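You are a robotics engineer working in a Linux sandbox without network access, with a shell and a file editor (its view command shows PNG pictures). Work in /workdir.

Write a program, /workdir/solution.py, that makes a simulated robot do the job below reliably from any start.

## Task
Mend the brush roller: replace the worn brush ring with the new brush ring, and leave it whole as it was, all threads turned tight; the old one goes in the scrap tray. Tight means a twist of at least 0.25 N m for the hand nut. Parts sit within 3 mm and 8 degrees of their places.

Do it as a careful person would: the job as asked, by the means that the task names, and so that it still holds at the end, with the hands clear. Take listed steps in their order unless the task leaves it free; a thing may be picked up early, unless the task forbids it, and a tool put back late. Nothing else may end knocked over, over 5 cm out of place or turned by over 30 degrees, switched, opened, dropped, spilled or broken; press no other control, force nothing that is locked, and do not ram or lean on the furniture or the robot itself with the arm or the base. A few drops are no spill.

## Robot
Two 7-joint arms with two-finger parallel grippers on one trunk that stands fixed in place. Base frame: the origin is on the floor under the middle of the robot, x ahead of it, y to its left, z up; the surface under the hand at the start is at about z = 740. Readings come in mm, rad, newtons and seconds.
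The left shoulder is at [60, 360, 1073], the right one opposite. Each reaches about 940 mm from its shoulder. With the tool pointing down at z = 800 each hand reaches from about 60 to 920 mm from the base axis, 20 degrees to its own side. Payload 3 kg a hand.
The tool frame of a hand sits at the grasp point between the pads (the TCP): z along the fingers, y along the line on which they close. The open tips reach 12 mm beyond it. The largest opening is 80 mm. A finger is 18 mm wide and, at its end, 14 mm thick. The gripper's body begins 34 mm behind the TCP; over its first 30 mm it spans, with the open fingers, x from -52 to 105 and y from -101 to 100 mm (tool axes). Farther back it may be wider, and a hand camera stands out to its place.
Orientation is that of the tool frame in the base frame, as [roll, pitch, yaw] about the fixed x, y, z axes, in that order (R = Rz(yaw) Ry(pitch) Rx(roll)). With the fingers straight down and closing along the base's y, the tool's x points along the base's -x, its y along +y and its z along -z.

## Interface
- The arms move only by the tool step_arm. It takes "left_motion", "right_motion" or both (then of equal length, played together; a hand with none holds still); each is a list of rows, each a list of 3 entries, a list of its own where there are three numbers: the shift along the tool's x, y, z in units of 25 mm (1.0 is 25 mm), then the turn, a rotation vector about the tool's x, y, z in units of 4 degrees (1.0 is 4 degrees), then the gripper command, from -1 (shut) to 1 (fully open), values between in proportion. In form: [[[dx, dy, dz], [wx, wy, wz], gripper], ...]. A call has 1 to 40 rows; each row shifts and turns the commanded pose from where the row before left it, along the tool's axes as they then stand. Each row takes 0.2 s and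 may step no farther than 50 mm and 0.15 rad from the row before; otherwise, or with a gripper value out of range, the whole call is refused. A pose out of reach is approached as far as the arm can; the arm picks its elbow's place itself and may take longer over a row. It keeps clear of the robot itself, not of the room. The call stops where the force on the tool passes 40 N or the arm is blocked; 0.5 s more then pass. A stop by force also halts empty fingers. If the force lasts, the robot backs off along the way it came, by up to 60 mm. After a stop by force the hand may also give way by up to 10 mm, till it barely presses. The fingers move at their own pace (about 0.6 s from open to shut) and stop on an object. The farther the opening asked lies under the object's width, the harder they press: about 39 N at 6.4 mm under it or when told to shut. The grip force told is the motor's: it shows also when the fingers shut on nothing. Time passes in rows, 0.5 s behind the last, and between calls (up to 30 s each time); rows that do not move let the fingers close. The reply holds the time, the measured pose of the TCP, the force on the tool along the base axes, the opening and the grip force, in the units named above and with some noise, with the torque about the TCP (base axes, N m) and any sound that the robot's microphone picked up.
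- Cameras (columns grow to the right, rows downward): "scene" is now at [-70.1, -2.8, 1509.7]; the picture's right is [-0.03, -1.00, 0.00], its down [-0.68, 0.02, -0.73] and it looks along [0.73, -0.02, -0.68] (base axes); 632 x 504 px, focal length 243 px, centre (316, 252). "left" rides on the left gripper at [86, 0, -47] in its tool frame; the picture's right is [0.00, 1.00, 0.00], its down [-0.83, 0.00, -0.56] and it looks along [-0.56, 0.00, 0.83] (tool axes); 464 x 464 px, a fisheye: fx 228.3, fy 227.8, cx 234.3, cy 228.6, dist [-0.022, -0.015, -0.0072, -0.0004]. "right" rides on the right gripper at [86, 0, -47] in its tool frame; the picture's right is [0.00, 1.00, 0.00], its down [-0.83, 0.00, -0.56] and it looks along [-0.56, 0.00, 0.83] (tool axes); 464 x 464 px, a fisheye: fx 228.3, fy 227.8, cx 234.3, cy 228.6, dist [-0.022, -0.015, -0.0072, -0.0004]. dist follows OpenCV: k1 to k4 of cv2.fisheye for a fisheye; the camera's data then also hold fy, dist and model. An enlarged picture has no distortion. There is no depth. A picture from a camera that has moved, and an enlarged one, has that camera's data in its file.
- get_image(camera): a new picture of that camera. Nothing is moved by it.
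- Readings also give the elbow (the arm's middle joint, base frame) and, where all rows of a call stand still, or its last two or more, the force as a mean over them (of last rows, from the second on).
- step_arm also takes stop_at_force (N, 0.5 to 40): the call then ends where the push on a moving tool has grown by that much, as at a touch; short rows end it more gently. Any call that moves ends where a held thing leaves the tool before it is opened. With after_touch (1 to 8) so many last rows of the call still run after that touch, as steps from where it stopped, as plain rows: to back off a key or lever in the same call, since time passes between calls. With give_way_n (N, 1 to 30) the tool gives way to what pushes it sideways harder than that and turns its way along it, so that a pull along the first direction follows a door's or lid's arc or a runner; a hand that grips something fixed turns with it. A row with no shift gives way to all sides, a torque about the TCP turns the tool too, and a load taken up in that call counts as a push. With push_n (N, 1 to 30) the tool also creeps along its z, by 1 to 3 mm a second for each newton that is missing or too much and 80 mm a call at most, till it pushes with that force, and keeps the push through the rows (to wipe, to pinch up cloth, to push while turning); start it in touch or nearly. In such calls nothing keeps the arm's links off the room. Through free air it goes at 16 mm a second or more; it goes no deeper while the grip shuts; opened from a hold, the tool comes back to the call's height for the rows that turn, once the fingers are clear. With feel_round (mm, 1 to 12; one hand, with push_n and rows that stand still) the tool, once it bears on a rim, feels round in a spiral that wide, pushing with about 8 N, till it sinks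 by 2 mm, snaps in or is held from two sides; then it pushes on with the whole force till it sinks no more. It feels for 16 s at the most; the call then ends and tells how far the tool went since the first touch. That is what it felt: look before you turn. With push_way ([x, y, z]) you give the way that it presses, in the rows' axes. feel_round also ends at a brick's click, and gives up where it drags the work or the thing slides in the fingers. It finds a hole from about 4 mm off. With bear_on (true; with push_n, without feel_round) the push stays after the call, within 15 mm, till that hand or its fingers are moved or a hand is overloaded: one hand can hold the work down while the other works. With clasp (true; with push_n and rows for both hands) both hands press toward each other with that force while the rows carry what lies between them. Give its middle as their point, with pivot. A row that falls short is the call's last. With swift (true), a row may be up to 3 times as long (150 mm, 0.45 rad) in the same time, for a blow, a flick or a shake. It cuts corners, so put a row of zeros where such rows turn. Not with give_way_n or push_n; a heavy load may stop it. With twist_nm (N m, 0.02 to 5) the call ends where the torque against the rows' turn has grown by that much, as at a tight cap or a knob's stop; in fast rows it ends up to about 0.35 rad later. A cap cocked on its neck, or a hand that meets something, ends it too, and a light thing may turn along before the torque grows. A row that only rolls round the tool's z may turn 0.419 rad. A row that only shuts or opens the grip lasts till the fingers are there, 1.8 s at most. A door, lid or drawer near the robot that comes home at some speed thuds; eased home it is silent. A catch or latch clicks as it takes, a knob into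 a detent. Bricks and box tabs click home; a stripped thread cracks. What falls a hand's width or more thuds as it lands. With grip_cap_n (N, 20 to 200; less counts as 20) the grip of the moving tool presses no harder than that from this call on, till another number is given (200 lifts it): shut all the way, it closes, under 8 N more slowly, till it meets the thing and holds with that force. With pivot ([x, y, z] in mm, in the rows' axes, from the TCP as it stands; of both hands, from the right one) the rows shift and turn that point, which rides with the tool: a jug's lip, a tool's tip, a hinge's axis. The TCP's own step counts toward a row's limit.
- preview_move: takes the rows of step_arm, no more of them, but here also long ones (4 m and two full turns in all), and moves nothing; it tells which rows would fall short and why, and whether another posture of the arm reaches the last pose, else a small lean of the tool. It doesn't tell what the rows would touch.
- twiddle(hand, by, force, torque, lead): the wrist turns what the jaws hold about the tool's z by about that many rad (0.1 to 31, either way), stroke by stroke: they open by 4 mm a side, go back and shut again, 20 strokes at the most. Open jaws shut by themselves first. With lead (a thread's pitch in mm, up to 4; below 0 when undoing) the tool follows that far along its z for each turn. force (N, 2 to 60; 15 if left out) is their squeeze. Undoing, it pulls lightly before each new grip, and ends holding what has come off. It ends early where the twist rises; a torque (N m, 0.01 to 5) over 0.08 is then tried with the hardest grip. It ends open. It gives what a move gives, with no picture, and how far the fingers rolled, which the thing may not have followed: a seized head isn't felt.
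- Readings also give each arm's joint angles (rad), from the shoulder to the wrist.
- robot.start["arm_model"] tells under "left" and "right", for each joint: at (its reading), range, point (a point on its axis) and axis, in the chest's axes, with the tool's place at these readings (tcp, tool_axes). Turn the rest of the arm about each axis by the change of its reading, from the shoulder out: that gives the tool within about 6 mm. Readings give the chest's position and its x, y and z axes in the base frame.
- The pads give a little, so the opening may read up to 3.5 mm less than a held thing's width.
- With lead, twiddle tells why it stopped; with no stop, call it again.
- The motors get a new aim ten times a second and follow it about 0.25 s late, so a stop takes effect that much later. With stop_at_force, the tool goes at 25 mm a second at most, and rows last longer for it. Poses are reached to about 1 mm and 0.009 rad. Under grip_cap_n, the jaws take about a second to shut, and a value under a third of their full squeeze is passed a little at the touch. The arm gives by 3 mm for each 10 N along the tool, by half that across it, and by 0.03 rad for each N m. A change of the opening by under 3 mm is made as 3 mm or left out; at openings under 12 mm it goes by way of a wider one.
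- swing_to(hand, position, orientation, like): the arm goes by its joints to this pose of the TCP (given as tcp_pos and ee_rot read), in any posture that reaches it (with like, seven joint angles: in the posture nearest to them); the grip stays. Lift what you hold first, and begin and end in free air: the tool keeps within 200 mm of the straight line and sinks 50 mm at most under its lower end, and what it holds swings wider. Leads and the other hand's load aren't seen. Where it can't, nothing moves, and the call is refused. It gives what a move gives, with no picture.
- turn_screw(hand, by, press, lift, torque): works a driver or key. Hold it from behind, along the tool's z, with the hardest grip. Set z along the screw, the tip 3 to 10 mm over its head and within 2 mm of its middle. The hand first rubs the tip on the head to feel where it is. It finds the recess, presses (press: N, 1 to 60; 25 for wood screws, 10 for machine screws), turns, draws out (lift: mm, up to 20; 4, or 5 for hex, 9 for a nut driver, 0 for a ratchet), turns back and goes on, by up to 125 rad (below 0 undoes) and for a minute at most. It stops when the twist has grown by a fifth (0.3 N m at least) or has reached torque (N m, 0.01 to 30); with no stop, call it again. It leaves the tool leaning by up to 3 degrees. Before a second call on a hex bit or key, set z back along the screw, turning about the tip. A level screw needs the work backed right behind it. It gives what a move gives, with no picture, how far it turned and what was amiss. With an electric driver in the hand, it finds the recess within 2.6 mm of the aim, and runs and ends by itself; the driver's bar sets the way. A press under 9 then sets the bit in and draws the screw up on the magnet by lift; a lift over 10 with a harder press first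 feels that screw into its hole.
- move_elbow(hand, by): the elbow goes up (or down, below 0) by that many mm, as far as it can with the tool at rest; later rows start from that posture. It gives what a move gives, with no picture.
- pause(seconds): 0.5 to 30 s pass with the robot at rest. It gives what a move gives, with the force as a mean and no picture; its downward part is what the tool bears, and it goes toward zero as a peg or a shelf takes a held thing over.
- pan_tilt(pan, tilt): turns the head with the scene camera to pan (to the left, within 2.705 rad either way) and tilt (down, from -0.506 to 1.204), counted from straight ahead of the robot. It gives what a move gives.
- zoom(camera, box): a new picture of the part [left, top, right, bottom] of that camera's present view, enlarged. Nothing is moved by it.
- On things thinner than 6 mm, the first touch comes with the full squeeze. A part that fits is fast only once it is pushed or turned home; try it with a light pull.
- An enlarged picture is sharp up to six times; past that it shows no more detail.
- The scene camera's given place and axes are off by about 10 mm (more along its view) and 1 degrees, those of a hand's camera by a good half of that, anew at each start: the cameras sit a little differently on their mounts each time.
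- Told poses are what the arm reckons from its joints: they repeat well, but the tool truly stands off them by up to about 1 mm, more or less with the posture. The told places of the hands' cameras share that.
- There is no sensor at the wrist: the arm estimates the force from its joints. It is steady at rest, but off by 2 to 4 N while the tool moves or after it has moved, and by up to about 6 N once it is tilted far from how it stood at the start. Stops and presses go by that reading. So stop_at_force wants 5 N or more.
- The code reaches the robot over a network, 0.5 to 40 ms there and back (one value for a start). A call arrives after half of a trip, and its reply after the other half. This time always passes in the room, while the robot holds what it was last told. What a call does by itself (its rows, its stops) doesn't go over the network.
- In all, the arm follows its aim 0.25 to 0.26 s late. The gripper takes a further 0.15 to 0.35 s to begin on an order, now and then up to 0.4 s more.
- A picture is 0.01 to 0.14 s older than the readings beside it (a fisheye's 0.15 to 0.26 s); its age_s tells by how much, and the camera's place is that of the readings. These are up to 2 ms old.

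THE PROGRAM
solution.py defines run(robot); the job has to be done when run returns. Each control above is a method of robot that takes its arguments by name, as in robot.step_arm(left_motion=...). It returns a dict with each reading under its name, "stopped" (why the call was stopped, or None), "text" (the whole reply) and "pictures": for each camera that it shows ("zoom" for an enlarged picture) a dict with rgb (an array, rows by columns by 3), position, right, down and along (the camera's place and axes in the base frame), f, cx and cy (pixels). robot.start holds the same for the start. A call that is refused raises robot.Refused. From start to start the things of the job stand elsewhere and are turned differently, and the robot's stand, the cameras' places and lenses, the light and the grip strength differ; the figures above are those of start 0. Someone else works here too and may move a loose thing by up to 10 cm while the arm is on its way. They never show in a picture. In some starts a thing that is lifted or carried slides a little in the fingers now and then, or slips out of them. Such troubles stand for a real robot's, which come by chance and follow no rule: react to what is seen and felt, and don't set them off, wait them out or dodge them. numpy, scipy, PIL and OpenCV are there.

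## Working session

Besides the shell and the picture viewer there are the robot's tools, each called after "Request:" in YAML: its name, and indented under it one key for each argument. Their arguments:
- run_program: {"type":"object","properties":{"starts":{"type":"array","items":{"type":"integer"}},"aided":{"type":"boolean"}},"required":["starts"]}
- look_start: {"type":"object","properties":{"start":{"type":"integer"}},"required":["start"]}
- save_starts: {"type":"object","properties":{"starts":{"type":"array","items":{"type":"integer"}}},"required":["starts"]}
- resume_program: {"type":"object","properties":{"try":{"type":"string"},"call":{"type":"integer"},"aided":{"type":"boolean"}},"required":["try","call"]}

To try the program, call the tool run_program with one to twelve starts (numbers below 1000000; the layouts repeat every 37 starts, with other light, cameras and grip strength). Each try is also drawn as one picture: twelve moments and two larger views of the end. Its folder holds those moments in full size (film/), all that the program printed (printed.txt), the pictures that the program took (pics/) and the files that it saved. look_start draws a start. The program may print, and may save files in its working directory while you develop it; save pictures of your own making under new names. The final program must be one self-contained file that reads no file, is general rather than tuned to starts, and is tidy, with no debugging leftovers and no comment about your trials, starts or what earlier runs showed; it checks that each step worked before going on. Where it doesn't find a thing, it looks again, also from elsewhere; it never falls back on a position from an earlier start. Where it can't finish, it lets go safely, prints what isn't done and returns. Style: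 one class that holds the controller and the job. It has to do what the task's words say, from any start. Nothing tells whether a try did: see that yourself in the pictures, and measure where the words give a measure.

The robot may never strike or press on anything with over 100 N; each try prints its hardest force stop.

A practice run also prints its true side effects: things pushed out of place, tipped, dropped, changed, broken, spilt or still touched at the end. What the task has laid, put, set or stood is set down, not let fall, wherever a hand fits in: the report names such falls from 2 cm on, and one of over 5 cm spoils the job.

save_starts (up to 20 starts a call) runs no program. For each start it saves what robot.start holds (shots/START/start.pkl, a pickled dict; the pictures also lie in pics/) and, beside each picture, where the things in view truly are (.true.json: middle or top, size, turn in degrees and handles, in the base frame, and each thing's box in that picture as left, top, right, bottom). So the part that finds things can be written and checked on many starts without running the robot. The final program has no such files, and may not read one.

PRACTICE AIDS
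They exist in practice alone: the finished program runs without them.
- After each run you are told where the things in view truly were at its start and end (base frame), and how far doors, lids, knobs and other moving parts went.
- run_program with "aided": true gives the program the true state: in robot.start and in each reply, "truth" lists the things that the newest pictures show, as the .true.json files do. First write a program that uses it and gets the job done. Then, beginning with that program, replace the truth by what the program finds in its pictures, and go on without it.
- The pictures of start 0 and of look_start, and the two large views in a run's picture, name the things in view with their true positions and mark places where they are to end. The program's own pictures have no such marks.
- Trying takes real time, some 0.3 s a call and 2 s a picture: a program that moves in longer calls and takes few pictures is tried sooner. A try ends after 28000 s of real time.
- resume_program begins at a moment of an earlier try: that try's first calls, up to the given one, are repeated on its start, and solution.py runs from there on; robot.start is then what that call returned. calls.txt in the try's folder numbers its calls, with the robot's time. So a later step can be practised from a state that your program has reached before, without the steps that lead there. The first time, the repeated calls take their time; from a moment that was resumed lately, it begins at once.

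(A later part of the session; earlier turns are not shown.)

```bash
cd /workdir && sed -n 460,930p dev/job.py
```

```text
        error = self.mount_error[camera]
        origin = picture["position"] + axes @ error[:3]
        if camera == "scene":
            origin = origin + self.scene_shift
        return View(camera, picture, origin, axes @ rotation(error[3:]))

    def snap(self, camera):
        return self.view(camera, self.robot.get_image(camera=camera)["pictures"][camera])

    def close_up(self, hand, middle, radius):
        """An enlarged picture of the level disc round a point, by a hand's camera."""
        position, axes = self.measured_pose(hand)
        shift, turn = self.mount[hand]
        lens = dict(self.robot.start["pictures"][hand], position=position + axes @ shift)
        lens["right"], lens["down"], lens["along"] = (axes @ turn).T
        rim = [middle + spin(angle)[:, 0] * radius for angle in range(0, 360, 30)]
        pixels = self.project(self.view(hand, lens), np.array(rim))
        centre = (pixels.max(axis=0) + pixels.min(axis=0)) / 2
        size = lens["rgb"].shape[0]
        half = np.clip(np.ptp(pixels, axis=0).max() / 2, size / 12, size / 3)
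        centre = np.clip(centre, half + 1, size - half - 1)
        box = [int(round(edge)) for edge in np.r_[centre - half, centre + half]]
        return self.view(hand, self.robot.zoom(camera=hand, box=box)["pictures"]["zoom"])

    def project(self, view, points):
        picture = view.picture
        ray = (points - view.origin) @ view.axes
        off_axis = np.maximum(np.linalg.norm(ray[..., :2], axis=-1), 1e-9)
        if picture.get("model") == "fisheye":
            angle = np.arctan2(off_axis, ray[..., 2])
            bent = angle * (1 + sum(k * angle ** (2 * i + 2) for i, k in enumerate(picture["dist"])))
            scale = np.where(angle < 1.1, bent / off_axis, 1e3)
        else:
            scale = 1 / np.maximum(ray[..., 2], 1e-3)
        focal = [picture["f"], picture.get("fy", picture["f"])]
        return ray[..., :2] * scale[..., None] * focal + [picture["cx"], picture["cy"]]

    @staticmethod
    def cast(view, points, middle):
        """Where a camera sees points on the level plane through a point, counted from that point."""
        rays = points - view.origin
        return (view.origin + rays * (middle[2] - view.origin[2]) / rays[..., 2:] - middle)[..., :2]

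    def rectify(self, view, middle, half, step):
        """The log colours of a level square round a point (NaN out of view)."""
        pixels = np.clip(self.project(view, square(middle, half, step)) - 0.5, -10, 1e4).astype(np.float32)
        blur = max(0.6, 0.5 * step * view.picture["f"] / np.linalg.norm(middle - view.origin))
        image = cv2.GaussianBlur(view.picture["rgb"].astype(np.float32), (0, 0), blur)
        return cv2.remap(np.log(image + 8), pixels, None, cv2.INTER_LINEAR,
                         borderValue=(np.nan,) * 3)

    def learn_wood(self, view, middle):
        """Notes the commonest tint round a point, the bench's; all colours are judged against it."""
        plane = self.rectify(view, np.r_[middle[:2], self.bench], 300, CELL).reshape(-1, 3)
        tints = (plane - plane[:, 1:2])[np.isfinite(plane[:, 1])][:, [0, 2]]
        likes = [np.linalg.norm(tints - tint, axis=1) < 0.05 for tint in tints[::97]]
        self.wood[view.camera] = np.median(tints[max(likes, key=np.sum)], axis=0)

    def colours(self, view, middle, half, step):
        """Masks of each colour over a level square."""
        plane = self.rectify(view, middle, half, step)
        red, blue = ((plane - plane[..., 1:2])[..., [0, 2]] - self.wood[view.camera]).transpose(2, 0, 1)
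        wood, brown = np.hypot(red, blue) < 0.085, (red > -0.15) & (red < 0.3) & (abs(blue) < 0.25)
        shade = np.median(plane[wood, 1]) if wood.any() else 0.0
        return {"seen": np.isfinite(red),
                "wood": wood,
                "brown": brown,
                "dark": brown & (plane[..., 1] < shade - 0.45),
                "red": (red > 0.15) & (blue > -0.1) & (red + blue > 0.35),
                "orange": (red > 0.18) & (blue < -0.08) & (blue > -red - 0.35),
                "yellow": (blue < -0.35) & (abs(red) < 0.3),
                "brass": (blue < -0.2) & (red > -0.3),
                "green": (red < -0.4) & (blue < 0.3),
                "grey": (red > -0.36) & (red < -0.06) & (blue > 0.1)}

    def colour_share(self, view, middle, half, step, colour, band):
        """For each place of a part's top, the share of a band round it that has the colour."""
        inner, outer, depth = band
        radius = apart(square(np.zeros(3), outer, step), np.zeros(2))
        kernel = ((radius >= inner) & (radius <= outer)).astype(np.float32)
        mask = self.colours(view, middle - up(depth), half, step)[colour].astype(np.float32)
        return cv2.filter2D(mask, -1, kernel / kernel.sum(), borderType=cv2.BORDER_CONSTANT)

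    def edges(self, view, middle, half, step):
        """Edge directions over a level square as doubled angles, evened out in contrast."""
        plane = self.rectify(view, middle, half, step)
        dx, dy = (np.nan_to_num(d) for d in np.gradient(cv2.GaussianBlur(plane, (0, 0), 1), axis=(0, 1)))
        energy = (dx * dx + dy * dy).sum(axis=2)
        norm = 0.5 * energy + cv2.GaussianBlur(energy, (0, 0), 3) + 1e-4
        return np.dstack([(dy * dy - dx * dx).sum(axis=2), -2 * (dx * dy).sum(axis=2)]) / norm[..., None]

    @staticmethod
    def doubled(tangents):
        return np.column_stack([tangents[:, 0] ** 2 - tangents[:, 1] ** 2,
                                2 * tangents[:, 0] * tangents[:, 1]])

    @staticmethod
    def peak(score, middle, step):
        index = np.unravel_index(np.argmax(score), score.shape)
        return middle + np.r_[(np.array(index) - len(score) // 2) * step, 0], float(score[index])

    def match(self, view, name, middle, reach, step):
        """The best match of a part's outline and colour within reach of a point."""
        kind = KINDS[name]
        half, span = reach + kind.radius + 4, int(kind.radius / step) + 3
        fields = {depth: self.edges(view, middle - up(depth), half, step)
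                  for depth in {line[2] for line in kind.outline}}
        grid = square(middle, half, step)
        weight = (apart(grid, middle) <= reach) * 1.0
        for known, place in self.lying.items():
            weight *= known == name or apart(grid, place.top) > 30
        if kind.colour:
            share = self.colour_share(view, middle, half, step, kind.colour, kind.band)
            weight *= np.clip(share / 0.4, 0, 1)
        best = Place(middle)
        for yaw in np.arange(0, kind.period or 1, 6.0):
            turn, score = spin(yaw)[:2, :2], 0
            for points, tangents, depth in kind.outline:
                kernel = np.zeros((2 * span + 1, 2 * span + 1, 2), np.float32)
                cells = np.round(points @ turn.T / step).astype(int) + span
                np.add.at(kernel, tuple(cells.T), self.doubled(tangents @ turn.T) / len(points))
                score += sum(cv2.filter2D(fields[depth][..., i], -1, kernel[..., i]) for i in (0, 1))
            top, value = self.peak(score * weight / len(kind.outline), middle, step)
            if value > best.score:
                best = Place(top, yaw, score=value)
        return best

    def refine(self, view, name, place, free="xyw"):
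        """Fits a part's outline closely; free names what may change: x, y, z, w (yaw), t (tilt)."""
        kind = KINDS[name]
        chosen = [i for i, key in enumerate("xyzwtt") if key in free and (key != "w" or kind.period)]
        start = np.r_[place.top, place.yaw, place.tilt]
        unit = np.array([1.0, 1.0, 3.0, 3.0, 3.0, 3.0])
        for step in (0.5, 0.25):
            middle = start[:3].copy()
            fields = {depth: self.edges(view, middle - up(depth), kind.radius + 8, step)
                      for depth in {line[2] for line in kind.outline}}

            def misfit(change):
                pose = start.copy()
                pose[chosen] += change * unit[chosen]
                turn = rotation(np.radians([pose[4], pose[5], 0])) @ spin(pose[3])
                total = 0.0
                for points, tangents, depth in kind.outline:
                    line = points @ turn[:, :2].T - depth * turn[:, 2] + pose[:3]
                    cells = self.cast(view, line, middle - up(depth)) / step + len(fields[depth]) // 2
                    found = cv2.remap(fields[depth], cells[None, :, ::-1].astype(np.float32), None,
                                      cv2.INTER_LINEAR)[0]
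                    total += (found * self.doubled(tangents @ turn[:2, :2].T)).sum(axis=1).mean()
                return -total / len(kind.outline)

            simplex = np.vstack([np.zeros(len(chosen)), step * np.eye(len(chosen))])
            fit = minimize(misfit, simplex[0], method="Nelder-Mead",
                           options={"initial_simplex": simplex, "xatol": 0.02, "fatol": 1e-3})
            start[chosen] += fit.x * unit[chosen]
        return Place(start[:3], wrap(start[3], kind.period), start[4:], -fit.fun)

    def sight(self, hand, name, top, reach=12, free="xyw"):
        """Looks for a part near a point with a hand's camera; None if it is not there."""
        if reach > 30:
            view = self.close_up(hand, top, KINDS[name].radius + reach)
            top, reach = self.match(view, name, top, reach, 1.0).top, 10
        view = self.close_up(hand, top, KINDS[name].radius + reach + 4)
        rough = self.match(view, name, top, reach, 0.6)
        place = self.refine(view, name, rough, free)
        return place if min(rough.score, place.score) > 0.25 else None

    def fit_solid(self, views, name, middle):
        """The pose in which a part's shape best covers its colours in several views."""
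        kind, half = KINDS[name], 110
        rim = np.array([spin(angle)[:, 0] for angle in range(0, 360, 15)])
        cylinders = [np.vstack([radius * rim + up(depth - kind.height / 2) for depth in (upper, lower)])
                     for radius, upper, lower, _ in kind.solid]
        evidence = []
        for view in views:
            masks = self.colours(view, middle, half, 1.0)
            evidence.append(np.array([0.0 * masks["wood"]] + [2.0 * masks[c[3]] - 1 for c in kind.solid]))

        def cover(pose):
            axes, found = tool_axes(*pose[3:]), []
            for view, maps in zip(views, evidence):
                labels = np.zeros(maps.shape[1:], np.uint8)
                eye = (view.origin - pose[:3]) @ axes[:, 2]
                for index in np.argsort([-abs(eye - points[:, 2].mean()) for points in cylinders]):
                    cells = self.cast(view, cylinders[index] @ axes.T + pose[:3], middle) + half
                    hull = cv2.convexHull((16 * cells[:, ::-1]).astype(np.int32))
                    cv2.fillConvexPoly(labels, hull, int(index) + 1, shift=4)
                covered = np.nonzero(labels)
                found.append(maps[(labels[covered], *covered)])
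            return np.concatenate(found)

        bounds = [(middle[0] - 45, middle[0] + 45), (middle[1] - 45, middle[1] + 45),
                  (self.bench + kind.height / 2 - 2, self.bench + 60), (-270, 270), (0, 180)]
        pose = differential_evolution(lambda pose: -cover(pose).sum(), bounds, strategy="rand1bin",
                                      popsize=12, maxiter=70, recombination=0.9, polish=False, seed=0).x
        top = pose[:3] - tool_axes(*pose[3:])[:, 2] * kind.height / 2
        return Place(top, 0.0, -pose[4] * spin(pose[3])[:2, 1], cover(pose).mean())

    def look_down_on(self, point, height):
        """Brings a hand's camera over a point, the working hand's if it can; gives the hand."""
        for hand in (self.worker, other(self.worker)):
            for heading in (130, 90, 200, 270, 330):
                stance = Stance(hand, np.r_[point[:2], self.bench + height], -heading * SIDE[hand], 35.0)
                if self.can_take(stance):
                    self.use(hand)
                    self.travel(stance)
                    return hand
        return self.look_down_on(point, TRAVEL) if height < TRAVEL else None

    def look_round(self, hand, top, radius):
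        """Close-ups of the surroundings of a point from as many sides as a hand can get to."""
        views = []
        for heading, lean, height in VIEWPOINTS:
            stance = Stance(hand, top + up(height), -heading * SIDE[hand], lean)
            if self.can_take(stance, room=15):
                with suppress(Trouble):
                    self.travel(stance)
                    views.append(self.close_up(hand, top, radius))
        return views

    def calibrate(self, hand, name, top):
        """Finds how a hand's camera sits from several views of one part; gives the part's top."""
        views = self.look_round(hand, top, KINDS[name].radius + 24)
        height = top[2]
        for reach in (22, 4):
            rays = []
            for view in views:
                view = self.view(hand, view.picture)
                place = self.refine(view, name, self.match(view, name, top, reach, 0.6), "xyzw")
                if place.score > 0.25:
                    rays.append((view.picture, (place.top - view.origin) @ view.axes))

            if len(rays) < 3:
                break

            def misfit(values):
                self.mount_error[hand] = values[:6] * [1, 1, 1, 0.01, 0.01, 0.01]
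                errors = [values[:3] / 15, values[3:6] / 2.5, [(values[8] - height) / 8]]
                for picture, ray in rays:
                    view = self.view(hand, picture)
                    seen = (values[6:] - view.origin) @ view.axes
                    errors.append(seen[:2] - ray[:2] * seen[2] / ray[2])
                return np.concatenate(errors)

            fit = least_squares(misfit, np.r_[np.zeros(6), top], loss="soft_l1", f_scale=0.6)
            errors = misfit(fit.x)[7:]
            top = fit.x[6:]
        if len(rays) < 3 or np.median(np.abs(errors)) > 0.8:
            self.mount_error[hand] = np.zeros(6)
            return None
        self.calibrated.add(hand)
        return top

    # ------------------------------------------------------------------ the bench as a whole

    def find_roller(self, view, middle):
        """The nut's top: a red knob over two green rings."""
        score = self.colour_share(view, middle + up(NUT_TOP), 800, CELL, "red", (0, 16, 4))
        toward = np.r_[(view.origin - middle)[:2], 0]
        for height in (45, 133):
            front = middle + up(height) + 45 * toward / np.linalg.norm(toward)
            score = score * self.colour_share(view, front, 800, CELL, "green", (0, 14, 0))
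        top, value = self.peak(score, middle + up(NUT_TOP), CELL)
        return Place(top, score=value) if value > 0.1 else None

    def find_ring(self, view, middle, roller):
        """The new ring: green bristles round a pale hub, away from the roller."""
        middle = middle + up(RING_HEIGHT)
        score = (self.colour_share(view, middle, 800, CELL, "green", (28, 44, 16))
                 * self.colour_share(view, middle, 800, CELL, "grey", (0, 22, 2))
                 * (0.3 + self.colour_share(view, middle, 800, CELL, "wood", (62, 76, 20))))
        score[apart(square(middle, 800, CELL), roller) < 85] = 0
        top, value = self.peak(score, middle, CELL)
        return Place(top, score=value) if value > 0.2 else None

    def find_tray(self, view, middle, half):
        """The scrap tray: a yellow box with bare bench round it; its top is its floor."""
        middle = np.r_[middle[:2], self.bench + TRAY[2] * 0.6]
        masks = self.colours(view, middle, half, CELL)
        evidence = masks["yellow"].astype(np.float32) - masks["wood"]
        grid = square(np.zeros(3), 136, CELL)[..., :2]
        best = None
        for yaw in range(0, 180, 6):
            beyond = (np.abs(grid @ spin(yaw)[:2, :2]) - np.array(TRAY[:2]) / 2).max(axis=2)
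            kernel = ((beyond < 0) / np.sum(beyond < 0)
                      - ((beyond > 0) & (beyond < 25)) / np.sum(beyond < 0)).astype(np.float32)
            score = cv2.filter2D(evidence, -1, kernel, borderType=cv2.BORDER_CONSTANT)
            inside = cv2.filter2D(masks["yellow"].astype(np.float32), -1, np.maximum(kernel, 0))
            top, value = self.peak(score * (inside > 0.3), middle, CELL)
            if value > (best.score if best else 0.5):
                best = Place(np.r_[top[:2], self.bench + TRAY_FLOOR], yaw, score=value)
        return best

    def hidden(self, view, grid, margin):
        """Which points of a level grid lie at or behind the roller, the tray or a known part."""
        hidden = np.zeros(grid.shape[:2], bool)
        obstacles = self.obstacles()
        for x, y, radius, top in obstacles[:len(obstacles) - len(self.clutter)]:
            for z in np.r_[np.arange(self.bench, top, 20), top]:
                stretch = (view.origin[2] - grid[0, 0, 2]) / (view.origin[2] - z)
                shadow = view.origin[:2] + stretch * ([x, y] - view.origin[:2])
                hidden |= apart(grid, shadow) < stretch * radius + margin
        return hidden

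    def wood_behind(self, views, middle):
        """Which points of a level grid have bare bench behind them, in the first view that has them."""
        wood = False
        for view in reversed(views):
            masks = self.colours(view, middle, REACH, CELL)
            wood = np.where(masks["seen"], masks["wood"], wood)
        return wood

    def map_bench(self, views):
        """Notes the bare parts of the bench, and everything else on it as clutter."""
        middle = np.r_[self.shaft.top[0], 0, self.bench]
        grid = square(middle, REACH, CELL)
        bare = cv2.medianBlur(self.wood_behind(views, middle).astype(np.uint8), 5)
        known = self.hidden(views[0], grid, 24) | (apart(grid, self.tray.top) < 110)
        room = cv2.distanceTransform(bare, cv2.DIST_L2, 5) * CELL
        self.bare = np.dstack([grid[..., :2], room])[::5, ::5].reshape(-1, 3)
        standing = (bare == 0) & ~known
        heights = np.zeros(bare.shape)
        for height in range(15, 256, 15):
            heights[standing] = height
            standing &= ~self.wood_behind(views, middle + up(height))
        heights = cv2.dilate(heights, np.ones((4, 4)))[::4, ::4]
        cells = grid[::4, ::4, :2][heights > 0]
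        clutter = np.column_stack([cells, np.full(len(cells), 10), self.bench + heights[heights > 0]])
        self.clutter = clutter[cells[:, 0] > middle[0] - 280]

    def survey(self):
        """Finds roller, new ring and tray with the head's camera; gives the view that shows them."""
        middle = np.array([700.0, 0.0, self.bench])
        for pan, tilt in ((0.0, 0.75), (0.0, 0.8), (0.4, 0.75), (-0.4, 0.75), (0.0, 0.6)):
            self.robot.pan_tilt(pan=pan, tilt=tilt)
            view = self.snap("scene")
            self.learn_wood(view, middle)
            self.shaft = self.find_roller(view, middle)
            self.tray = self.find_tray(view, middle, 800)
            ring = self.shaft and self.find_ring(view, middle, self.shaft.top)
            if ring and self.tray:
                self.lying["new ring"] = ring
                return view
            for hand in SIDE:
                self.retire(hand)
        raise Trouble("roller, new ring and scrap tray were not all found")

    def get_bearings(self):
        """Surveys the bench, chooses the working hand and measures the roller with its camera."""
        views = [self.survey()]
        self.map_bench(views)
        for hand in SIDE:
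            self.learn_wood(self.view(hand, self.robot.start["pictures"][hand]), self.shaft.top)
            self.retire(hand)
            views.append(self.snap(hand))
        self.worker = "left" if self.shaft.top[1] > 0 else "right"
        hand = self.look_down_on(self.shaft.top, TRAVEL + 40)
        place = hand and self.sight(hand, "hand nut", self.shaft.top, 80)
        self.use(self.worker)
        top = place and self.calibrate(self.worker, "hand nut", place.top)
        if top is None:
            self.retire(self.worker)
            raise Trouble("the hand nut is not seen clearly on the roller")
        shift = np.r_[(top - self.shaft.top)[:2], top[2] - NUT_TOP - self.bench]
        self.bench += shift[2]
        self.scene_shift += shift
        self.shaft = Place(np.r_[top[:2], self.bench + STUD_TOP])
        self.tray = self.tray._replace(top=self.tray.top + shift)
        self.lying["new ring"] = Place(self.lying["new ring"].top + shift)
        self.map_bench([self.view(view.camera, view.picture) for view in views])

    # ------------------------------------------------------------------ finding parts

    def use(self, hand):
        """Clears the other hand out of the way."""
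        self.retire(other(hand))

    def seat(self, name):
        """Where a part's top is in the whole roller."""
        above = STACK[:STACK.index("worn ring" if name == "new ring" else name)]
        return np.r_[self.shaft.top[:2], self.bench + NUT_TOP - sum(KINDS[n].height for n in above)]

    @staticmethod
    def plain_heading(hand, lean):
        return -SIDE[hand] * (90.0 if lean > 25 else 180.0)

    @staticmethod
    def headings(hand, first):
        """The headings that the wrist allows, those whole sixths of a turn from the first foremost."""
        turns = sorted(range(-330, 331, 15), key=lambda turn: (turn % 60 != 0, abs(turn)))
        return [first + turn for turn in turns if 75 <= -SIDE[hand] * (first + turn) <= 400]

    def over_shaft(self, name, height=TRAVEL):
        hand, lean = self.worker, KINDS[name].lean
        point = np.r_[self.shaft.top[:2], self.bench + height]
        return Stance(hand, point, self.plain_heading(hand, lean), lean)

    def is_at_seat(self, name, top):
        """A part that catches on the way down does so well over its seat; the nut by its thread."""
        return abs(top[2] - self.seat(name)[2]) < (4.5 if name == "hand nut" else 8)

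    def find_on_shaft(self, name):
        """Looks for a part on the shaft, at its seat or caught higher up; None if it is not there."""
        hand, seat = self.worker, self.seat(name)
        self.use(hand)
        self.travel(self.over_shaft(name))
        best, enough = None, 0.35 if name == "spacer" else 0.55     # the shaft hides the spacer's bore
        for height in np.arange(seat[2], self.bench + STUD_TOP + KINDS[name].height, 9):
            place = self.sight(hand, name, np.r_[seat[:2], height], 6, "xyzwt" if height > seat[2] else "xyzw")
            if place and place.score > (best.score if best else enough):
                best = place
                if self.is_at_seat(name, place.top):
                    return place._replace(top=np.r_[place.top[:2], seat[2]])
        return best

    def is_seated(self, name):
        place = self.find_on_shaft(name)
        return place is not None and self.is_at_seat(name, place.top)

    def inspect(self, name, hand, heading, lean):
        """Hovers over where a loose part should lie and finds it there."""
        top = self.lying[name].top
        self.use(hand)
        if hand not in self.calibrated and self.calibrate(hand, name, top) is None:
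            self.lose(name, top, f"is not seen clearly by the {hand} hand")
        self.travel(Stance(hand, top + up(75), heading, lean))
        place = self.sight(hand, name, top) or self.sight(hand, name, top, 40)
        if place is None or place.score < 0.45:
            self.lose(name, top, "is not where it lay")
        self.lying[name] = place
        return place

    def check_neighbours(self, point):
        """Looks whether the parts round a point still lie where they did."""
        hand = self.look_down_on(point, TRAVEL)
        for name, place in list(self.lying.items()):
            if hand and apart(place.top, point) < 260 and not self.sight(hand, name, place.top):
                self.lost[name.removeprefix(UPTURNED)] = self.lying.pop(name).top

    def candidates(self, hand, name, middle):
        """Points within a hand's view at which a lost part may lie."""
        kind = KINDS[name]
        middle = np.r_[middle[:2], self.bench + kind.height]
        view = self.close_up(hand, middle, 200)
        places = [self.match(view, side, middle, 150, 1.0) for side in self.sides(name)]
        points = [place.top for place in sorted(places, key=lambda p: -p.score) if place.score > 0.3]
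        middle = middle - up(kind.height / 2)
        grid = square(middle, 170, 2.0)
        mask = self.colours(view, middle, 170, 2.0)[max(kind.solid)[3]] & ~self.hidden(view, grid, 4)
        share = cv2.blur(mask.astype(np.float32), (int(kind.radius),) * 2)
        bare = self.bare[self.bare[:, 2] > 0]
        for _ in range(4):
            point, value = self.peak(share, middle, 2.0)
            share[apart(grid, point) < 60] = 0
            if value > 0.2 and apart(bare, point).min() < 15 + 60 * (apart(point, self.shaft.top) < 200):
                points.append(point)
        return [point for point in points if apart(self.clutter, point).min(initial=np.inf) > 10]

    @staticmethod
    def sides(name):
        return [side for side in (name, UPTURNED + name) if side in KINDS]

    def best_side(self, name, fit):
        """Which side of a part is up, by the better of two fits; gives that side and its place."""
        fits = [(side, fit(side)) for side in self.sides(name)]
        return max((pair for pair in fits if pair[1]), key=lambda pair: pair[1].score,
                   default=(name, Place(None)))

    def examine(self, name, point):
        """Looks closely at what may be a lost part and notes how it lies; False if it is not that."""
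        kind = KINDS[name]
```

```bash
cd /workdir && sed -n 930,1400p dev/job.py
```

```text
        kind = KINDS[name]
        top = np.r_[point[:2], self.bench + kind.height]
        hand = self.look_down_on(top, 130)
        if hand is None:
            return False
        side, place = self.best_side(name, lambda side: self.sight(hand, side, top, 30, "xyzwt"))
        if place.score > 0.55 and np.linalg.norm(place.tilt) < 6:
            level = place.top[2] if place.top[2] > top[2] + 5 and hand in self.calibrated else top[2]
            self.lying[side] = Place(np.r_[place.top[:2], level], place.yaw)
            return True
        views = self.look_round(hand, top + up(20), kind.radius + 60)
        solid = self.fit_solid(views[::len(views) // 4 + 1], name, top) if len(views) > 1 else None
        if solid is None or solid.score < 0.4:
            return False
        angle = np.linalg.norm(solid.tilt)
        axis = rotation(np.radians([*solid.tilt, 0]))[:, 2]
        side, place = name, solid
        if angle > 105:
            side = self.sides(name)[-1]
            place = solid._replace(top=solid.top - kind.height * axis, tilt=solid.tilt * (1 - 180 / angle))
        if np.linalg.norm(place.tilt) < 35:
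            view = min(views, key=lambda view: apart(view.origin, place.top))
            closer = self.best_side(name, lambda side: max(
                (self.refine(view, side, place._replace(yaw=yaw), "xyzwt") for yaw in range(0, 60, 15)),
                key=lambda fit: fit.score))
            side, place = closer if closer[1].score > 0.5 else (side, place)
        self.lying[side] = place
        return True

    def search(self, name, near):
        """Looks for a part on the bench from one place after another, ever farther from a point."""
        tried = []
        lookouts = square(near, 2 * REACH, 180).reshape(-1, 3)
        for lookout in sorted(lookouts, key=lambda point: apart(point, near)):
            on_bench = apart(self.bare[self.bare[:, 2] > 0], lookout).min() < 100
            hand = on_bench and self.look_down_on(lookout, TRAVEL)
            for point in self.candidates(hand, name, lookout) if hand else ():
                if all(apart(point, earlier) > 25 for earlier in tried):
                    tried.append(point)
                    if self.examine(name, point):
                        return
        raise Trouble(f"the {name} is nowhere to be seen")

    # ------------------------------------------------------------------ handling parts

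    def downward_grips(self, name, place, hands=SIDE, leans=LEANS):
        """The ways to take a level part from above, the plainest first."""
        for room in (12, 2):
            for lean in [KINDS[name].lean] if KINDS[name].offset else leans:
                for hand in sorted(hands, key=lambda hand: -SIDE[hand] * place.top[1]):
                    plain = self.plain_heading(hand, lean)
                    for heading in self.headings(hand, plain + wrap(place.yaw - plain, 60)):
                        if self.fits(hand, name, place.top, heading, lean, room=room):
                            yield hand, heading, lean

    def enter_bore(self, goal, kind):
        """Lowers one finger into a part's bore, probing round for it, and the other past its rim."""
        aside = tool_pose(goal)[1][:, 1] * ((self.gap(goal.hand) + FINGER) / 2 - kind.offset)
        points = square(goal.point + aside, 2, 1).reshape(-1, 3)
        self.travel(raised(goal, 60))
        for point in sorted(points, key=lambda point: apart(point, goal.point + aside)):
            probe = goal._replace(point=point)
            if not self.move(raised(probe, kind.bite + 4), STEADY, TOUCH) or self.move(probe, 1.0, 6):
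                return

    def grasp(self, name, place, hand, heading, lean, tilt=0.0):
        """Comes down on a part and shuts the jaws on it."""
        goal = self.grip_stance(hand, name, place.top, heading, lean, tilt)
        self.set_jaws(hand, self.open_for(name))
        if KINDS[name].offset:
            self.enter_bore(goal, KINDS[name])
        else:
            self.travel(raised(goal, 60))
            self.move(goal, STEADY, TOUCH)
        if self.stance(hand).point[2] < goal.point[2] + 5:
            self.set_jaws(hand, 0)
            if abs(self.gap(hand) - KINDS[name].width) < 4:
                self.held[hand] = Hold(name, lean - tilt, place.yaw - heading)
                self.lying.pop(name, None)
                return
            self.set_jaws(hand, self.open_for(name))
        self.rise(hand, goal.point[2] + 60)
        self.lying.pop(name, None)
        self.check_neighbours(place.top)
        self.lose(name, place.top, "was missed by the jaws")

    def pick_up(self, name, hands=SIDE, leans=LEANS):
        """Takes a level part from above; gives the hand that holds it."""
        for _ in range(3):
            grip = next(self.downward_grips(name, self.lying[name], hands, leans), None)
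            if grip is None:
                break
            place = self.inspect(name, *grip)
            closer = next(self.downward_grips(name, place, [grip[0]], leans), None)
            if closer:
                self.grasp(name, place, *closer)
                return grip[0]
        raise Trouble(f"the {name} is out of reach")

    def release(self, hand):
        self.set_jaws(hand, self.open_for(self.held.pop(hand).name))

    def set_down(self, top, hand, heading, lean):
        """Carries the held part until its top is at a point and lets go; False if that is taken."""
        name = self.held[hand].name
        goal = self.grip_stance(hand, name, top, heading, lean)
        self.travel(raised(goal, 50))
        if self.move(raised(goal, 10), STEADY, TOUCH):
            self.move(raised(goal, -4), SLOW, TOUCH)
        landed = self.stance(hand).point[2] < goal.point[2] + 12
        if landed:
            self.release(hand)
            self.lying[name] = Place(top)
        self.rise(hand, goal.point[2] + 75)
        if landed:
            self.inspect(name, hand, heading, lean)
        return landed

    def park(self, hand):
        """Lays the held part upright on the bench, where and how it is best taken up again."""
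        name, slant, yaw = self.held[hand]
        kind, lean = KINDS[name], float(np.clip(slant, -25, max(55, KINDS[name].lean)))
        if apart(self.stance(hand).point, self.shaft.top) < 15:
            self.rise(hand, self.bench + STUD_TOP + kind.height + 3, STEADY, 20)
        plain = self.plain_heading(hand, lean)
        heading = plain + wrap(self.shaft.yaw - yaw - plain, kind.period)
        if name == "worn ring":
            later, near = self.tray_grip(), (self.tray.top + [400, 0, 0]) / 2
        else:
            later, near = (self.worker, *self.over_shaft(name)[2:]), self.shaft.top - [150, 0, 0]
        for grips in ([later], []):
            for spot in self.free_spots(name, near):
                if all(self.fits(grip[0], name, spot, *grip[1:]) for grip in [(hand, heading, lean)] + grips):
                    if self.set_down(spot, hand, heading, lean):
                        return
                    self.rule_out(spot, kind.radius + 70)
                    raise Trouble(f"something is in the way where the {name} was to go")
        raise Trouble(f"there is no room to lay the {name}")

    def stand_up(self, name):
        """Takes a part that lies askew and lays it down level."""
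        place, kind = self.lying[name], KINDS[name]
        angle, toward = np.linalg.norm(place.tilt), np.degrees(np.arctan2(place.tilt[0], -place.tilt[1]))
        slants = [kind.lean] if kind.offset else sorted(range(-30, 81 if kind.radius < 30 else 61, 10), key=abs)
        for room, slant, hand, sign in product((12, 2), slants, (self.worker, other(self.worker)), (1, -1)):
            heading = -245 * SIDE[hand] + wrap(toward + 90 - 90 * sign + 245 * SIDE[hand], 360)
            grip = (heading, sign * angle + slant, sign * angle)
            if -40 < grip[1] < 75 and self.fits(hand, name, place.top, *grip, room):
                self.use(hand)
                self.grasp(name, place, hand, *grip)
                return self.park(hand)
        if angle > 25:
            raise Trouble(f"the {name} lies where it cannot be gripped")
        self.lying[name] = Place(place.top, place.yaw)
        self.park(self.pick_up(name))

    def meeting(self, giver, taken):
        """The stances in which a hand offers its part with a level axis and the other takes it."""
        given, slant, _ = self.held[giver]
        taker, end = other(giver), np.array([0, SIDE[giver] * KINDS[taken].height / 2, 0])
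        spots = list(islice(self.free_spots(taken, np.array([480.0, 0.0])), 0, 80, 4))
        heading, tilt = (-270 * SIDE[giver], -90) if slant > 25 else (-90 * SIDE[giver], 90)
        for height, spot in product((150, 200, TRAVEL), spots):
            middle = np.r_[spot[:2], self.bench + height]
            offer = self.grip_stance(giver, given, middle + end, heading, slant + tilt, tilt)
            take = self.grip_stance(taker, taken, middle - end, -90 * SIDE[taker], 90, 90)
            if all(self.can_take(drawn_back(stance, back)) for stance in (offer, take) for back in (0, 80)):
                return offer, take
        raise Trouble(f"there is no room to turn the {taken} over")

    def turn_over(self, given, taken):
        """Passes a part from one hand to the other, which lays it down the other way up."""
        giver = self.pick_up(given)
        taker = other(giver)
        offer, take = self.meeting(giver, taken)
        self.travel(offer)
        self.set_jaws(taker, self.open_for(taken))
        self.travel(drawn_back(take, 80))
        if self.move(take, STEADY, TOUCH):
            self.set_jaws(taker, 0)
        keeper = taker if abs(self.gap(taker) - KINDS[taken].width) < 4 else giver
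        if keeper == taker:
            self.release(giver)
            self.held[taker] = Hold(taken, 0.0, 0.0)
        else:
            self.set_jaws(taker, 80)
        leaver = self.stance(other(keeper))
        self.go(leaver._replace(point=leaver.point + [0, 90 * SIDE[leaver.hand], 0]), STEADY)
        self.retire(leaver.hand)
        self.park(keeper)

    def recover(self):
        """Empties the hands, finds what has gone astray and sets it the right way up."""
        for hand in list(self.held):
            self.park(hand)
        for _ in range(12):
            askew = [name for name, place in self.lying.items() if np.linalg.norm(place.tilt) > 6]
            upturned = [name for name in self.lying if name.startswith(UPTURNED)]
            if self.lost:
                name, near = next(iter(self.lost.items()))
                for hand in SIDE:
                    self.rise(hand, min(self.stance(hand).point[2] + 30, self.bench + TRAVEL), STEADY, 15)
                    self.set_jaws(hand, 80)
                if name != self.topmost or apart(near, self.shaft.top) > 90 or not self.find_on_shaft(name):
                    self.search(name, near)
                del self.lost[name]
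            elif askew:
                self.stand_up(askew[0])
            elif upturned:
                self.turn_over(upturned[0], upturned[0].removeprefix(UPTURNED))
            else:
                return
        raise Trouble("the parts on the bench cannot be put in order")

    def attempt(self, step, *arguments):
        """Repeats a step until it works; each step can begin from wherever its part is."""
        for left in reversed(range(TRIES)):
            try:
                self.recover()
                return step(*arguments)
            except Trouble as trouble:
                if not left:
                    raise
                print("trying again:", trouble)

    # ------------------------------------------------------------------ steps of the job

    def twiddle(self, until, **options):
        """Turns the nut stroke by stroke; True once the robot gives the awaited reason to stop."""
        hand = self.worker
        for _ in range(4):
            self.reading = self.robot.twiddle(hand=hand, force=30, **options)
            self.aim[hand] = self.measured_pose(hand)
            self.opening[hand] = 0.0 if self.reading[hand + "_finger_force"] > 5 else self.gap(hand)
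            if until in (self.reading["stopped"] or ""):
                return True
        return False

    def unscrew(self, place):
        hand, name = self.worker, "hand nut"
        if self.nut_axis is None:
            self.nut_axis = place.top[:2]
        heading = self.over_shaft(name).heading + wrap(place.yaw, 60)
        self.set_jaws(hand, self.open_for(name))
        self.go(self.grip_stance(hand, name, place.top, heading, 0), STEADY, TOUCH)
        if not self.twiddle("come off", by=-31, lead=-PITCH):
            raise Trouble("the hand nut does not come off")
        self.set_jaws(hand, 0)
        self.held[hand] = Hold(name, 0.0, 0.0)

    def work_on(self, name):
        self.topmost, self.stack = name, self.seat(name)[2] - self.bench

    def take_off(self, name):
        """Takes the topmost part off the shaft and lays it on the bench."""
        self.work_on(name)
        if name in self.lying:
            return
        place = self.find_on_shaft(name)
        if place is None:
            self.lose(name, self.shaft.top, "is not seen on the roller")
        if name == "hand nut":
            self.unscrew(self.sight(self.worker, name, place.top) or place)
        else:
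            self.grasp(name, place._replace(yaw=self.shaft.yaw), self.worker, *self.over_shaft(name)[2:])
        self.park(self.worker)

    def measure_shaft(self):
        self.use(self.worker)
        self.travel(self.over_shaft("shaft", STUD_TOP + 25))
        place = self.sight(self.worker, "shaft", self.shaft.top, 8)
        if place is None:
            raise Trouble("the shaft's tip is not seen")
        self.shaft = place

    def tray_grip(self):
        for grip in self.downward_grips("worn ring", Place(self.tray.top + up(RING_HEIGHT))):
            return grip
        raise Trouble("no hand reaches the scrap tray")

    def look_for_tray(self, hand, heading, lean):
        """Finds the tray anew with a hand's camera, or else with the head's."""
        behind = self.tray.top - 50 * spin(heading)[:, 0]
        stance = Stance(hand, np.r_[behind[:2], self.bench + TRAVEL], heading, lean)
        self.travel(stance if self.can_take(stance) else at_height(stance._replace(point=self.tray.top),
                                                                   self.bench + TRAVEL))
        tray = self.find_tray(self.snap(hand), self.tray.top, 280)
        if tray is None:
            self.retire(hand)
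            tray = self.find_tray(self.snap("scene"), self.tray.top, 400)
        if tray is None:
            raise Trouble("the scrap tray is not seen")
        self.tray = tray

    def scrap(self):
        """Lays the worn ring in the scrap tray."""
        name = "worn ring"
        hand, heading, lean = self.tray_grip()
        if not any(self.downward_grips(name, self.lying[name], [hand], [lean])):
            self.park(self.pick_up(name))
        self.pick_up(name, [hand], [lean])
        self.look_for_tray(hand, heading, lean)
        top = self.tray.top + up(RING_HEIGHT)
        heading = next((h for h in self.headings(hand, heading)
                        if self.fits(hand, name, top, h, lean, room=6)), None)
        if heading is None or not self.set_down(top, hand, heading, lean):
            raise Trouble("the worn ring does not go into the scrap tray")
        if not self.is_scrapped():
            raise Trouble("the worn ring is not in the scrap tray")

    def is_scrapped(self):
        hand, heading, lean = self.tray_grip()
        top = self.lying["worn ring"].top
        self.use(hand)
        self.look_for_tray(hand, heading, lean)
        if not self.sight(hand, "worn ring", top):
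            self.lose("worn ring", top, "is not where it lay")
        inside = (top - self.tray.top) @ spin(self.tray.yaw)
        return np.abs(inside[:2]).max() < min(TRAY[:2]) / 2 - 30

    def check_scrap(self):
        if not self.is_scrapped():
            self.scrap()

    def grip_heading(self, name):
        """A heading for taking a loose part so that it will fit the shaft; None if there is none."""
        kind, place = KINDS[name], self.lying[name]
        first = self.over_shaft(name).heading + wrap(place.yaw - self.shaft.yaw, kind.period)
        for turn in (0, 60, -60, 120) if kind.period else (0, 20, -20, 45, 70):
            heading = first - turn * SIDE[self.worker]
            if self.fits(self.worker, name, place.top, heading, kind.lean, room=7):
                return heading
        return None

    def take_up(self, name):
        """Takes a loose part in the grip with which it goes on the shaft."""
        hand, lean = self.worker, KINDS[name].lean
        for _ in range(4):
            heading = self.grip_heading(name)
            if heading is None:
                self.rule_out(self.lying[name].top, 60)
                self.park(self.pick_up(name))
                continue
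            place = self.inspect(name, hand, heading, lean)
            heading = self.grip_heading(name)
            if heading is not None:
                return self.grasp(name, place, hand, heading, lean)
        raise Trouble(f"the {name} cannot be taken up")

    def line_up(self, name):
        """Brings the held part over the shaft's tip; gives the stance in which it will be seated."""
        hand, kind = self.worker, KINDS[name]
        self.travel(self.over_shaft(name))
        now = self.stance(hand)
        bite = self.grip_stance(hand, name, np.zeros(3), now.heading, now.lean).point
        place = self.sight(hand, name, now.point - bite, 10, "xyzwt")
        if place is None or np.linalg.norm(place.tilt) > 4:
            raise Trouble(f"the {name} has shifted in the fingers")
        position, axes = self.measured_pose(hand)
        offset = position + GRIP_AHEAD * axes[:, 2] - place.top
        turn = wrap(self.shaft.yaw - place.yaw, kind.period)
        seat = self.seat(name) if kind.lean else np.r_[self.nut_axis, self.seat(name)[2]]
        goal = now._replace(point=seat + spin(turn) @ offset, heading=now.heading + turn)
        self.go(at_height(goal, self.bench + STUD_TOP + kind.height + 8))
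        return goal

    def slide_on(self, name):
        """Lowers the held part down the shaft and lets go of it on its seat."""
        hand, tip = self.worker, self.bench + STUD_TOP + KINDS[name].height
        for _ in range(2):
            goal = self.line_up(name)
            entered = at_height(goal, max(tip - 36, goal.point[2] + 8))
            if self.move(entered, SLOW, TOUCH) and self.move(raised(goal, 8), STEADY, TOUCH):
                self.move(raised(goal, -7), SLOW, TOUCH)
            if self.stance(hand).point[2] < goal.point[2] + 7:
                return self.release(hand)
            self.rise(hand, tip + 3, STEADY, 20)
        raise Trouble(f"the {name} does not go down the shaft")

    def screw_on(self):
        """Sets the held nut on the stud and turns it until it is tight."""
        hand, goal = self.worker, self.line_up("hand nut")
        self.move(raised(goal, 5), SLOW, 6)
        if self.stance(hand).point[2] > goal.point[2] + 13:
            self.hold_still(hand, 3, push_n=8, feel_round=4)
            self.aim[hand] = self.measured_pose(hand)
            self.check_hold(hand)
        if self.stance(hand).point[2] > goal.point[2] + 13:
            raise Trouble("the hand nut does not find the stud")
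        del self.held[hand]
        if not self.twiddle("torque", by=31, lead=PITCH, torque=NUT_TORQUE):
            raise Trouble("the hand nut does not get tight")

    def put_on(self, name):
        """Takes a loose part and fits it in its place on the roller."""
        self.work_on(name)
        if name not in self.lying:
            if name != "hand nut" and self.is_seated(name):
                return
            self.take_off(name)
        self.take_up(name)
        if name == "hand nut":
            self.screw_on()
        else:
            self.slide_on(name)
        if not self.is_seated(name):
            raise Trouble(f"the {name} is not seen in its place")

    def let_go(self):
        """Leaves nothing in the hands and takes them out of the way."""
        for hand in list(self.held):
            with suppress(Trouble, self.robot.Refused):
                self.park(hand)
        for hand in SIDE:
            with suppress(Trouble, self.robot.Refused):
                if hand in self.held:
                    self.move(at_height(self.stance(hand), self.bench + 8), STEADY, TOUCH)
                    self.release(hand)
            with suppress(Trouble, self.robot.Refused):
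                self.set_jaws(hand, 80)
                self.retire(hand)

    def run(self):
        steps = [("find the roller, the new ring and the tray", self.get_bearings)]
        steps += [(f"take off the {name}", self.take_off, name) for name in STACK]
        steps += [("measure the shaft", self.measure_shaft), ("scrap the worn ring", self.scrap)]
        steps += [(f"put on the {name}", self.put_on, name) for name in ["new ring"] + STACK[-2::-1]]
        steps += [("check that the worn ring is still in the tray", self.check_scrap)]
        try:
            while steps:
                self.attempt(*steps[0][1:])
                steps.pop(0)
            print("done: the roller has its new ring and the worn one is in the scrap tray")
        except (Trouble, self.robot.Refused) as trouble:
            print(f"stopped, as {trouble}; not done:", ", ".join(step[0] for step in steps))
        finally:
            self.let_go()


def run(robot):
    BrushRollerJob(robot).run()
```

```bash
cd /workdir && cat dev/wrap.py dev/mk.sh dev/ed.py dev/show.sh dev/x8.py dev/x6.py; ls runs | tail -30
```

```text
# ---------------------------------------------------------------- dev logging (not in the final file)
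import time, traceback, pickle
np.set_printoptions(precision=1, suppress=True)
_LOG = []
_print = print


def log(*a):
    _LOG.append(" ".join(str(x) for x in a))


def print(*a):
    log("PRINT", *a); _print(*a)


TN = {"top ring": "brush ring", "new ring": "brush ring", "worn ring": "worn brush ring", "shaft": "brush roller"}


class Proxy:
    def __init__(s, robot):
        s._r = robot; s.start = robot.start; s.Refused = robot.Refused; s.n = 0; s.truth = robot.start.get("truth"); s.clock = 0; s.pic = None

    def __getattr__(s, k):
        f = getattr(s._r, k)

        def call(**kw):
            r = f(**kw); s.n += 1
            s.clock = r.get("clock", s.clock)
            if r.get("truth"): s.truth = r["truth"]
            if "left the tool" in (r.get("stopped") or ""): log("   SLIP at", r["left_tcp_pos"], r["right_tcp_pos"], r["left_finger_gap"], r["right_finger_gap"])
            if "feel_round" in kw: log("   FEEL", [l for l in r["text"].split("\n") if "felt" in l or "feel" in l or "touch" in l], r["left_tcp_pos"], r["right_tcp_pos"])
            if r.get("stopped"): log(f"   [{s.n} t={s.clock:.0f}] {k} stopped: {r['stopped']}")
            for line in r.get("text", "").split("\n"):
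                if "sound" in line.lower() or "heard" in line.lower(): log(f"   [{s.n}] {line}")
            return r
        return call


def true_near(robot, name, top):
    best = None
    for t in robot.truth or []:
        if t["name"].startswith(TN.get(name.removeprefix(UPTURNED), name.removeprefix(UPTURNED))) and "centre" in t:
            c = np.array(t["centre"], float) + [0, 0, KINDS[name].height / 2]
            if best is None or np.linalg.norm(c - top) < np.linalg.norm(best[0] - top): best = (c, t.get("yaw"), t.get("tilt"))
    return best


_VIEW = [None]
_close_up = BrushRollerJob.close_up


def close_up(self, *a):
    _VIEW[0] = _close_up(self, *a)
    return _VIEW[0]


BrushRollerJob.close_up = close_up


def share(self, name, r):
    k = KINDS[name]
    if not k.colour: return ""
    s = self.colour_share(_VIEW[0], r.top, 60, 1.0, k.colour, k.band)
    return f"share {s[60, 60]:.2f}"


def logged(name):
    f = getattr(BrushRollerJob, name)

    def g(self, *a, **k):
        t0 = time.process_time()
        log(f"[{self.robot.n} t={self.robot.clock:.0f}] {name}", *[x for x in a if not isinstance(x, (View, Place, list))])
        try:
            r = f(self, *a, **k)
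        except Trouble as e:
            log(f"      {name} TROUBLE {e}"); raise
        if name in ("calibrate",) and r is not None: log("      ->", r, "mount", self.mount_error[a[0]] * [1, 1, 1, 57.3, 57.3, 57.3], "true", true_near(self.robot, a[1], r))
        if name == "sight":
            tr = true_near(self.robot, a[1], a[2] if r is None else r.top)
            if r is None: log("      -> None; true", tr)
            else: log(f"      -> {r.top} yaw {r.yaw:.1f} tilt {r.tilt} score {r.score:.2f}", "" if tr is None else f"ERR {r.top - tr[0]} yawerr {wrap(r.yaw - (tr[1] or 0) - 90, KINDS[a[1]].period):.1f} truetilt {tr[2]}", f"cpu {time.process_time() - t0:.1f}", share(self, a[1], r))
        if name in ("meeting", "fit_solid", "examine", "candidates"): log("      ->", r, f"cpu {time.process_time() - t0:.1f}")
        if name == "look_for_tray": log("      ->", self.tray, [(t["top"], t["yaw"]) for t in self.robot.truth or [] if t["name"] == "scrap tray" and "top" in t])
        if name in ("search", "find_on_shaft", "examine"): log("      truth:", [(t["name"], t.get("centre"), t.get("tilt")) for t in self.robot.truth or [] if t["name"] == TN.get(a[0], a[0])])
        if name == "grasp": log("      gap", [self.gap(h) for h in SIDE])
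        return r
    g.__name__ = name
    setattr(BrushRollerJob, name, g)


for _n in "calibrate sight grasp set_down take_off scrap put_on inspect measure_shaft survey search find_on_shaft unscrew screw_on slide_on line_up turn_over meeting stand_up fit_solid examine candidates park pick_up look_for_tray check_neighbours get_bearings".split():
    if hasattr(BrushRollerJob, _n): logged(_n)


_move = BrushRollerJob.move


def move(self, goal, *a, **k):
    ok = _move(self, goal, *a, **k)
    if not ok and not self.reading["stopped"]:
        s = self.stance(goal.hand)
        log("   SHORT", goal, a, k, "at", s.point, round(s.heading, 1), round(s.lean, 1), "joints", self.reading[goal.hand + "_joint angles"], self.reading["text"].split("\n")[:2])
    return ok


BrushRollerJob.move = move
RESUME = None
_attempt = BrushRollerJob.attempt


def attempt(self, step, *a, **k):
    state = {x: y for x, y in self.__dict__.items() if x != "robot"}
    state["lying"] = {n: tuple(p) for n, p in self.lying.items()}
    for x in ("shaft", "tray"): state[x] = tuple(state[x] or ())
    state["held"] = {}
    state["reading"] = {x: y for x, y in self.reading.items() if x != "pictures"}
    if step.__name__ != "get_bearings":
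        log(f"STATE {self.robot.n} {step.__name__} {a}")
        if not _SAVED: pickle.dump(self.robot.start, open("start.pkl", "wb")); _SAVED.append(1)
        pickle.dump(state, open(f"state_{self.robot.n}.pkl", "wb"))
    return _attempt(self, step, *a, **k)


_SAVED = []
BrushRollerJob.attempt = attempt
_seen = {}
_init = Trouble.__init__


def _count(self, text):
    _init(self, text)
    _seen[text] = _seen.get(text, 0) + 1
    if _seen[text] > (1 if "nut is not seen in its place" in text else 3): raise KeyboardInterrupt(text)


Trouble.__init__ = _count


def resumed(p, run, n):
    p.start = pickle.load(open(f"/workdir/runs/{run}/start.pkl", "rb")); p.n = n
    j = BrushRollerJob(p)
    j.__dict__.update(pickle.load(open(f"/workdir/runs/{run}/state_{n}.pkl", "rb")))
    j.lying = {k: Place(*v) for k, v in j.lying.items()}; j.shaft = Place(*j.shaft); j.tray = Place(*j.tray)
    return j


def run(robot):
    p = Proxy(robot)
    try:
        if "experiment" in globals(): experiment(p)
        else: BrushRollerJob(p).run()
    except BaseException:
        print(traceback.format_exc()[-500:])
    print("END", p.n, "calls, clock", p.clock, "cpu", round(time.process_time()))
    open("log.txt", "w").write("\n".join(_LOG) + "\n")
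#!/bin/sh
cd /workdir && cat dev/job.py dev/wrap.py $1 > solution.py && python3 -c "import solution"
class Ed:
    def __init__(s,f='dev/job.py'): s.f=f; s.s=open(f).read()
    def rep(s,a,b):
        assert s.s.count(a)>=1,a
        s.s=s.s.replace(a,b)
    def cut(s,a,b,new):
        i=s.s.index(a); k=s.s.index(b,i)
        s.s=s.s[:i]+new+s.s[k:]
    def save(s): open(s.f,'w').write(s.s)
#!/bin/sh
# compact log
grep -v "truth:\|^STATE\|      gap\|\] pick_up\|\] inspect" $1/log.txt | sed 's/np.float64//g; s/array//g; s/step_arm stopped: stopped in //; s/the force on the tool changed by as much.*/touch/; s/\([0-9]\.[0-9]\)[0-9][0-9][0-9]*/\1/g; s/  */ /g' | cut -c1-${2:-200}


def experiment(p):
    now = p.start
    s24 = abs(now["left_tcp_pos"][0] - 697) < 30
    j = resumed(p, "036_start24", 25) if s24 else resumed(p, "039_start14", 407)
    j.reading = now
    j.aim = {h: j.measured_pose(h) for h in SIDE}
    j.opening["left"] = j.gap("left")
    if s24:
        j.bare, j.clutter = pickle.load(open("/workdir/runs/045_start24/map.pkl", "rb"))
    j.work_on("hand nut")
    j.lying.pop("hand nut", None); j.lost["hand nut"] = j.stance("left").point
    if s24:
        j.attempt(j.take_off, "hand nut")
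        j.attempt(j.take_up, "hand nut"); j.attempt(j.park, "left")
    else:
        j.attempt(j.put_on, "hand nut")
    j.let_go()


def drop(j, name, roll, spot, lean=90., height=125):
    h = j.worker
    if name.startswith(UPTURNED): name = name[len(UPTURNED):]
    j.attempt(j.take_up, name) if KINDS[name].lean else j.attempt(j.pick_up, name, [h], [35])
    st = Stance(h, np.r_[spot, j.bench + 262], -90. * SIDE[h], lean)
    j.rise(h, j.bench + 262); j.go(st, bow=0.1); j.go(at_height(st, j.bench + 190))
    aim = j.aim[h]
    n = int(abs(roll) / 7.5)
    turn = np.array([0, 0, np.radians(7.5) * SIDE[h]])
    q = j.reading[h + "_joint angles"][6]
    j.play(h, [(np.zeros(3), turn)] * n)
    down = j.measured_pose(h)[1].T @ up(-(190 - height) / 5)
    j.play(h, [(down, np.zeros(3))] * 5)
    log("DROP from", j.measured_pose(h)[0], q, j.reading[h + "_joint angles"], j.reading["stopped"])
    j.release(h); j.hold_still(h, 5)
    j.play(h, [(-down, np.zeros(3))] * 5)
    j.play(h, [(np.zeros(3), -turn)] * n)
    j.aim[h] = j.measured_pose(h)
    j.rise(h, j.bench + 262)
    j.lost[name] = st.point
    j.robot.get_image(camera="scene")


def truth(j, name):
    return [(t["centre"], t["yaw"], t["tilt"]) for t in j.robot.truth if t["name"] == TN.get(name, name) and "centre" in t]


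def experiment(p):
    j = resumed(p, RUN, N)
    for name, tilt in CASES:
        try:
            spot = next(j.free_spots(name, np.array([480., 0])))[:2]
            drop(j, name, tilt, spot)
            log("=== DROPPED", name, tilt, truth(j, name))
            j.attempt(j.recover)
            log("=== RECOVERED", name, j.lying.get(name), truth(j, name))
        except Trouble as t:
            log("=== FAILED", name, t); break
    j.let_go()


def drop(j, name, tilt, spot):
    h = j.worker
    j.attempt(j.pick_up, name, [h], [-20])
    st = Stance(h, np.r_[spot, j.bench + 262], -90. * SIDE[h], tilt - 20.)
    j.rise(h, j.bench + 262); j.go(st, bow=0.1)
    j.go(at_height(st, j.bench + 80))
    j.move(at_height(st, j.bench + max(KINDS[name].radius, 25)), STEADY, 6)
    log("DROP from", j.stance(h))
    j.release(h); j.set_jaws(h, 80)
    s = j.stance(h)
    j.move(s._replace(point=s.point + [0, 90 * SIDE[h], 0]), 10)
    j.rise(h, j.bench + 262)
    j.lost[name] = st.point
    j.robot.get_image(camera="scene")
039_start18
039_start19
039_start20
039_start21
039_start22
039_start24
040_start17
041_start24
042_start14
043_start17
043_start2
043_start24
044_start17
044_start2
044_start24
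045_start17
045_start24
046_start24
047_start2
047_start23
047_start25
047_start26
047_start27
047_start28
047_start29
047_start30
047_start31
047_start32
047_start33
047_start35
```

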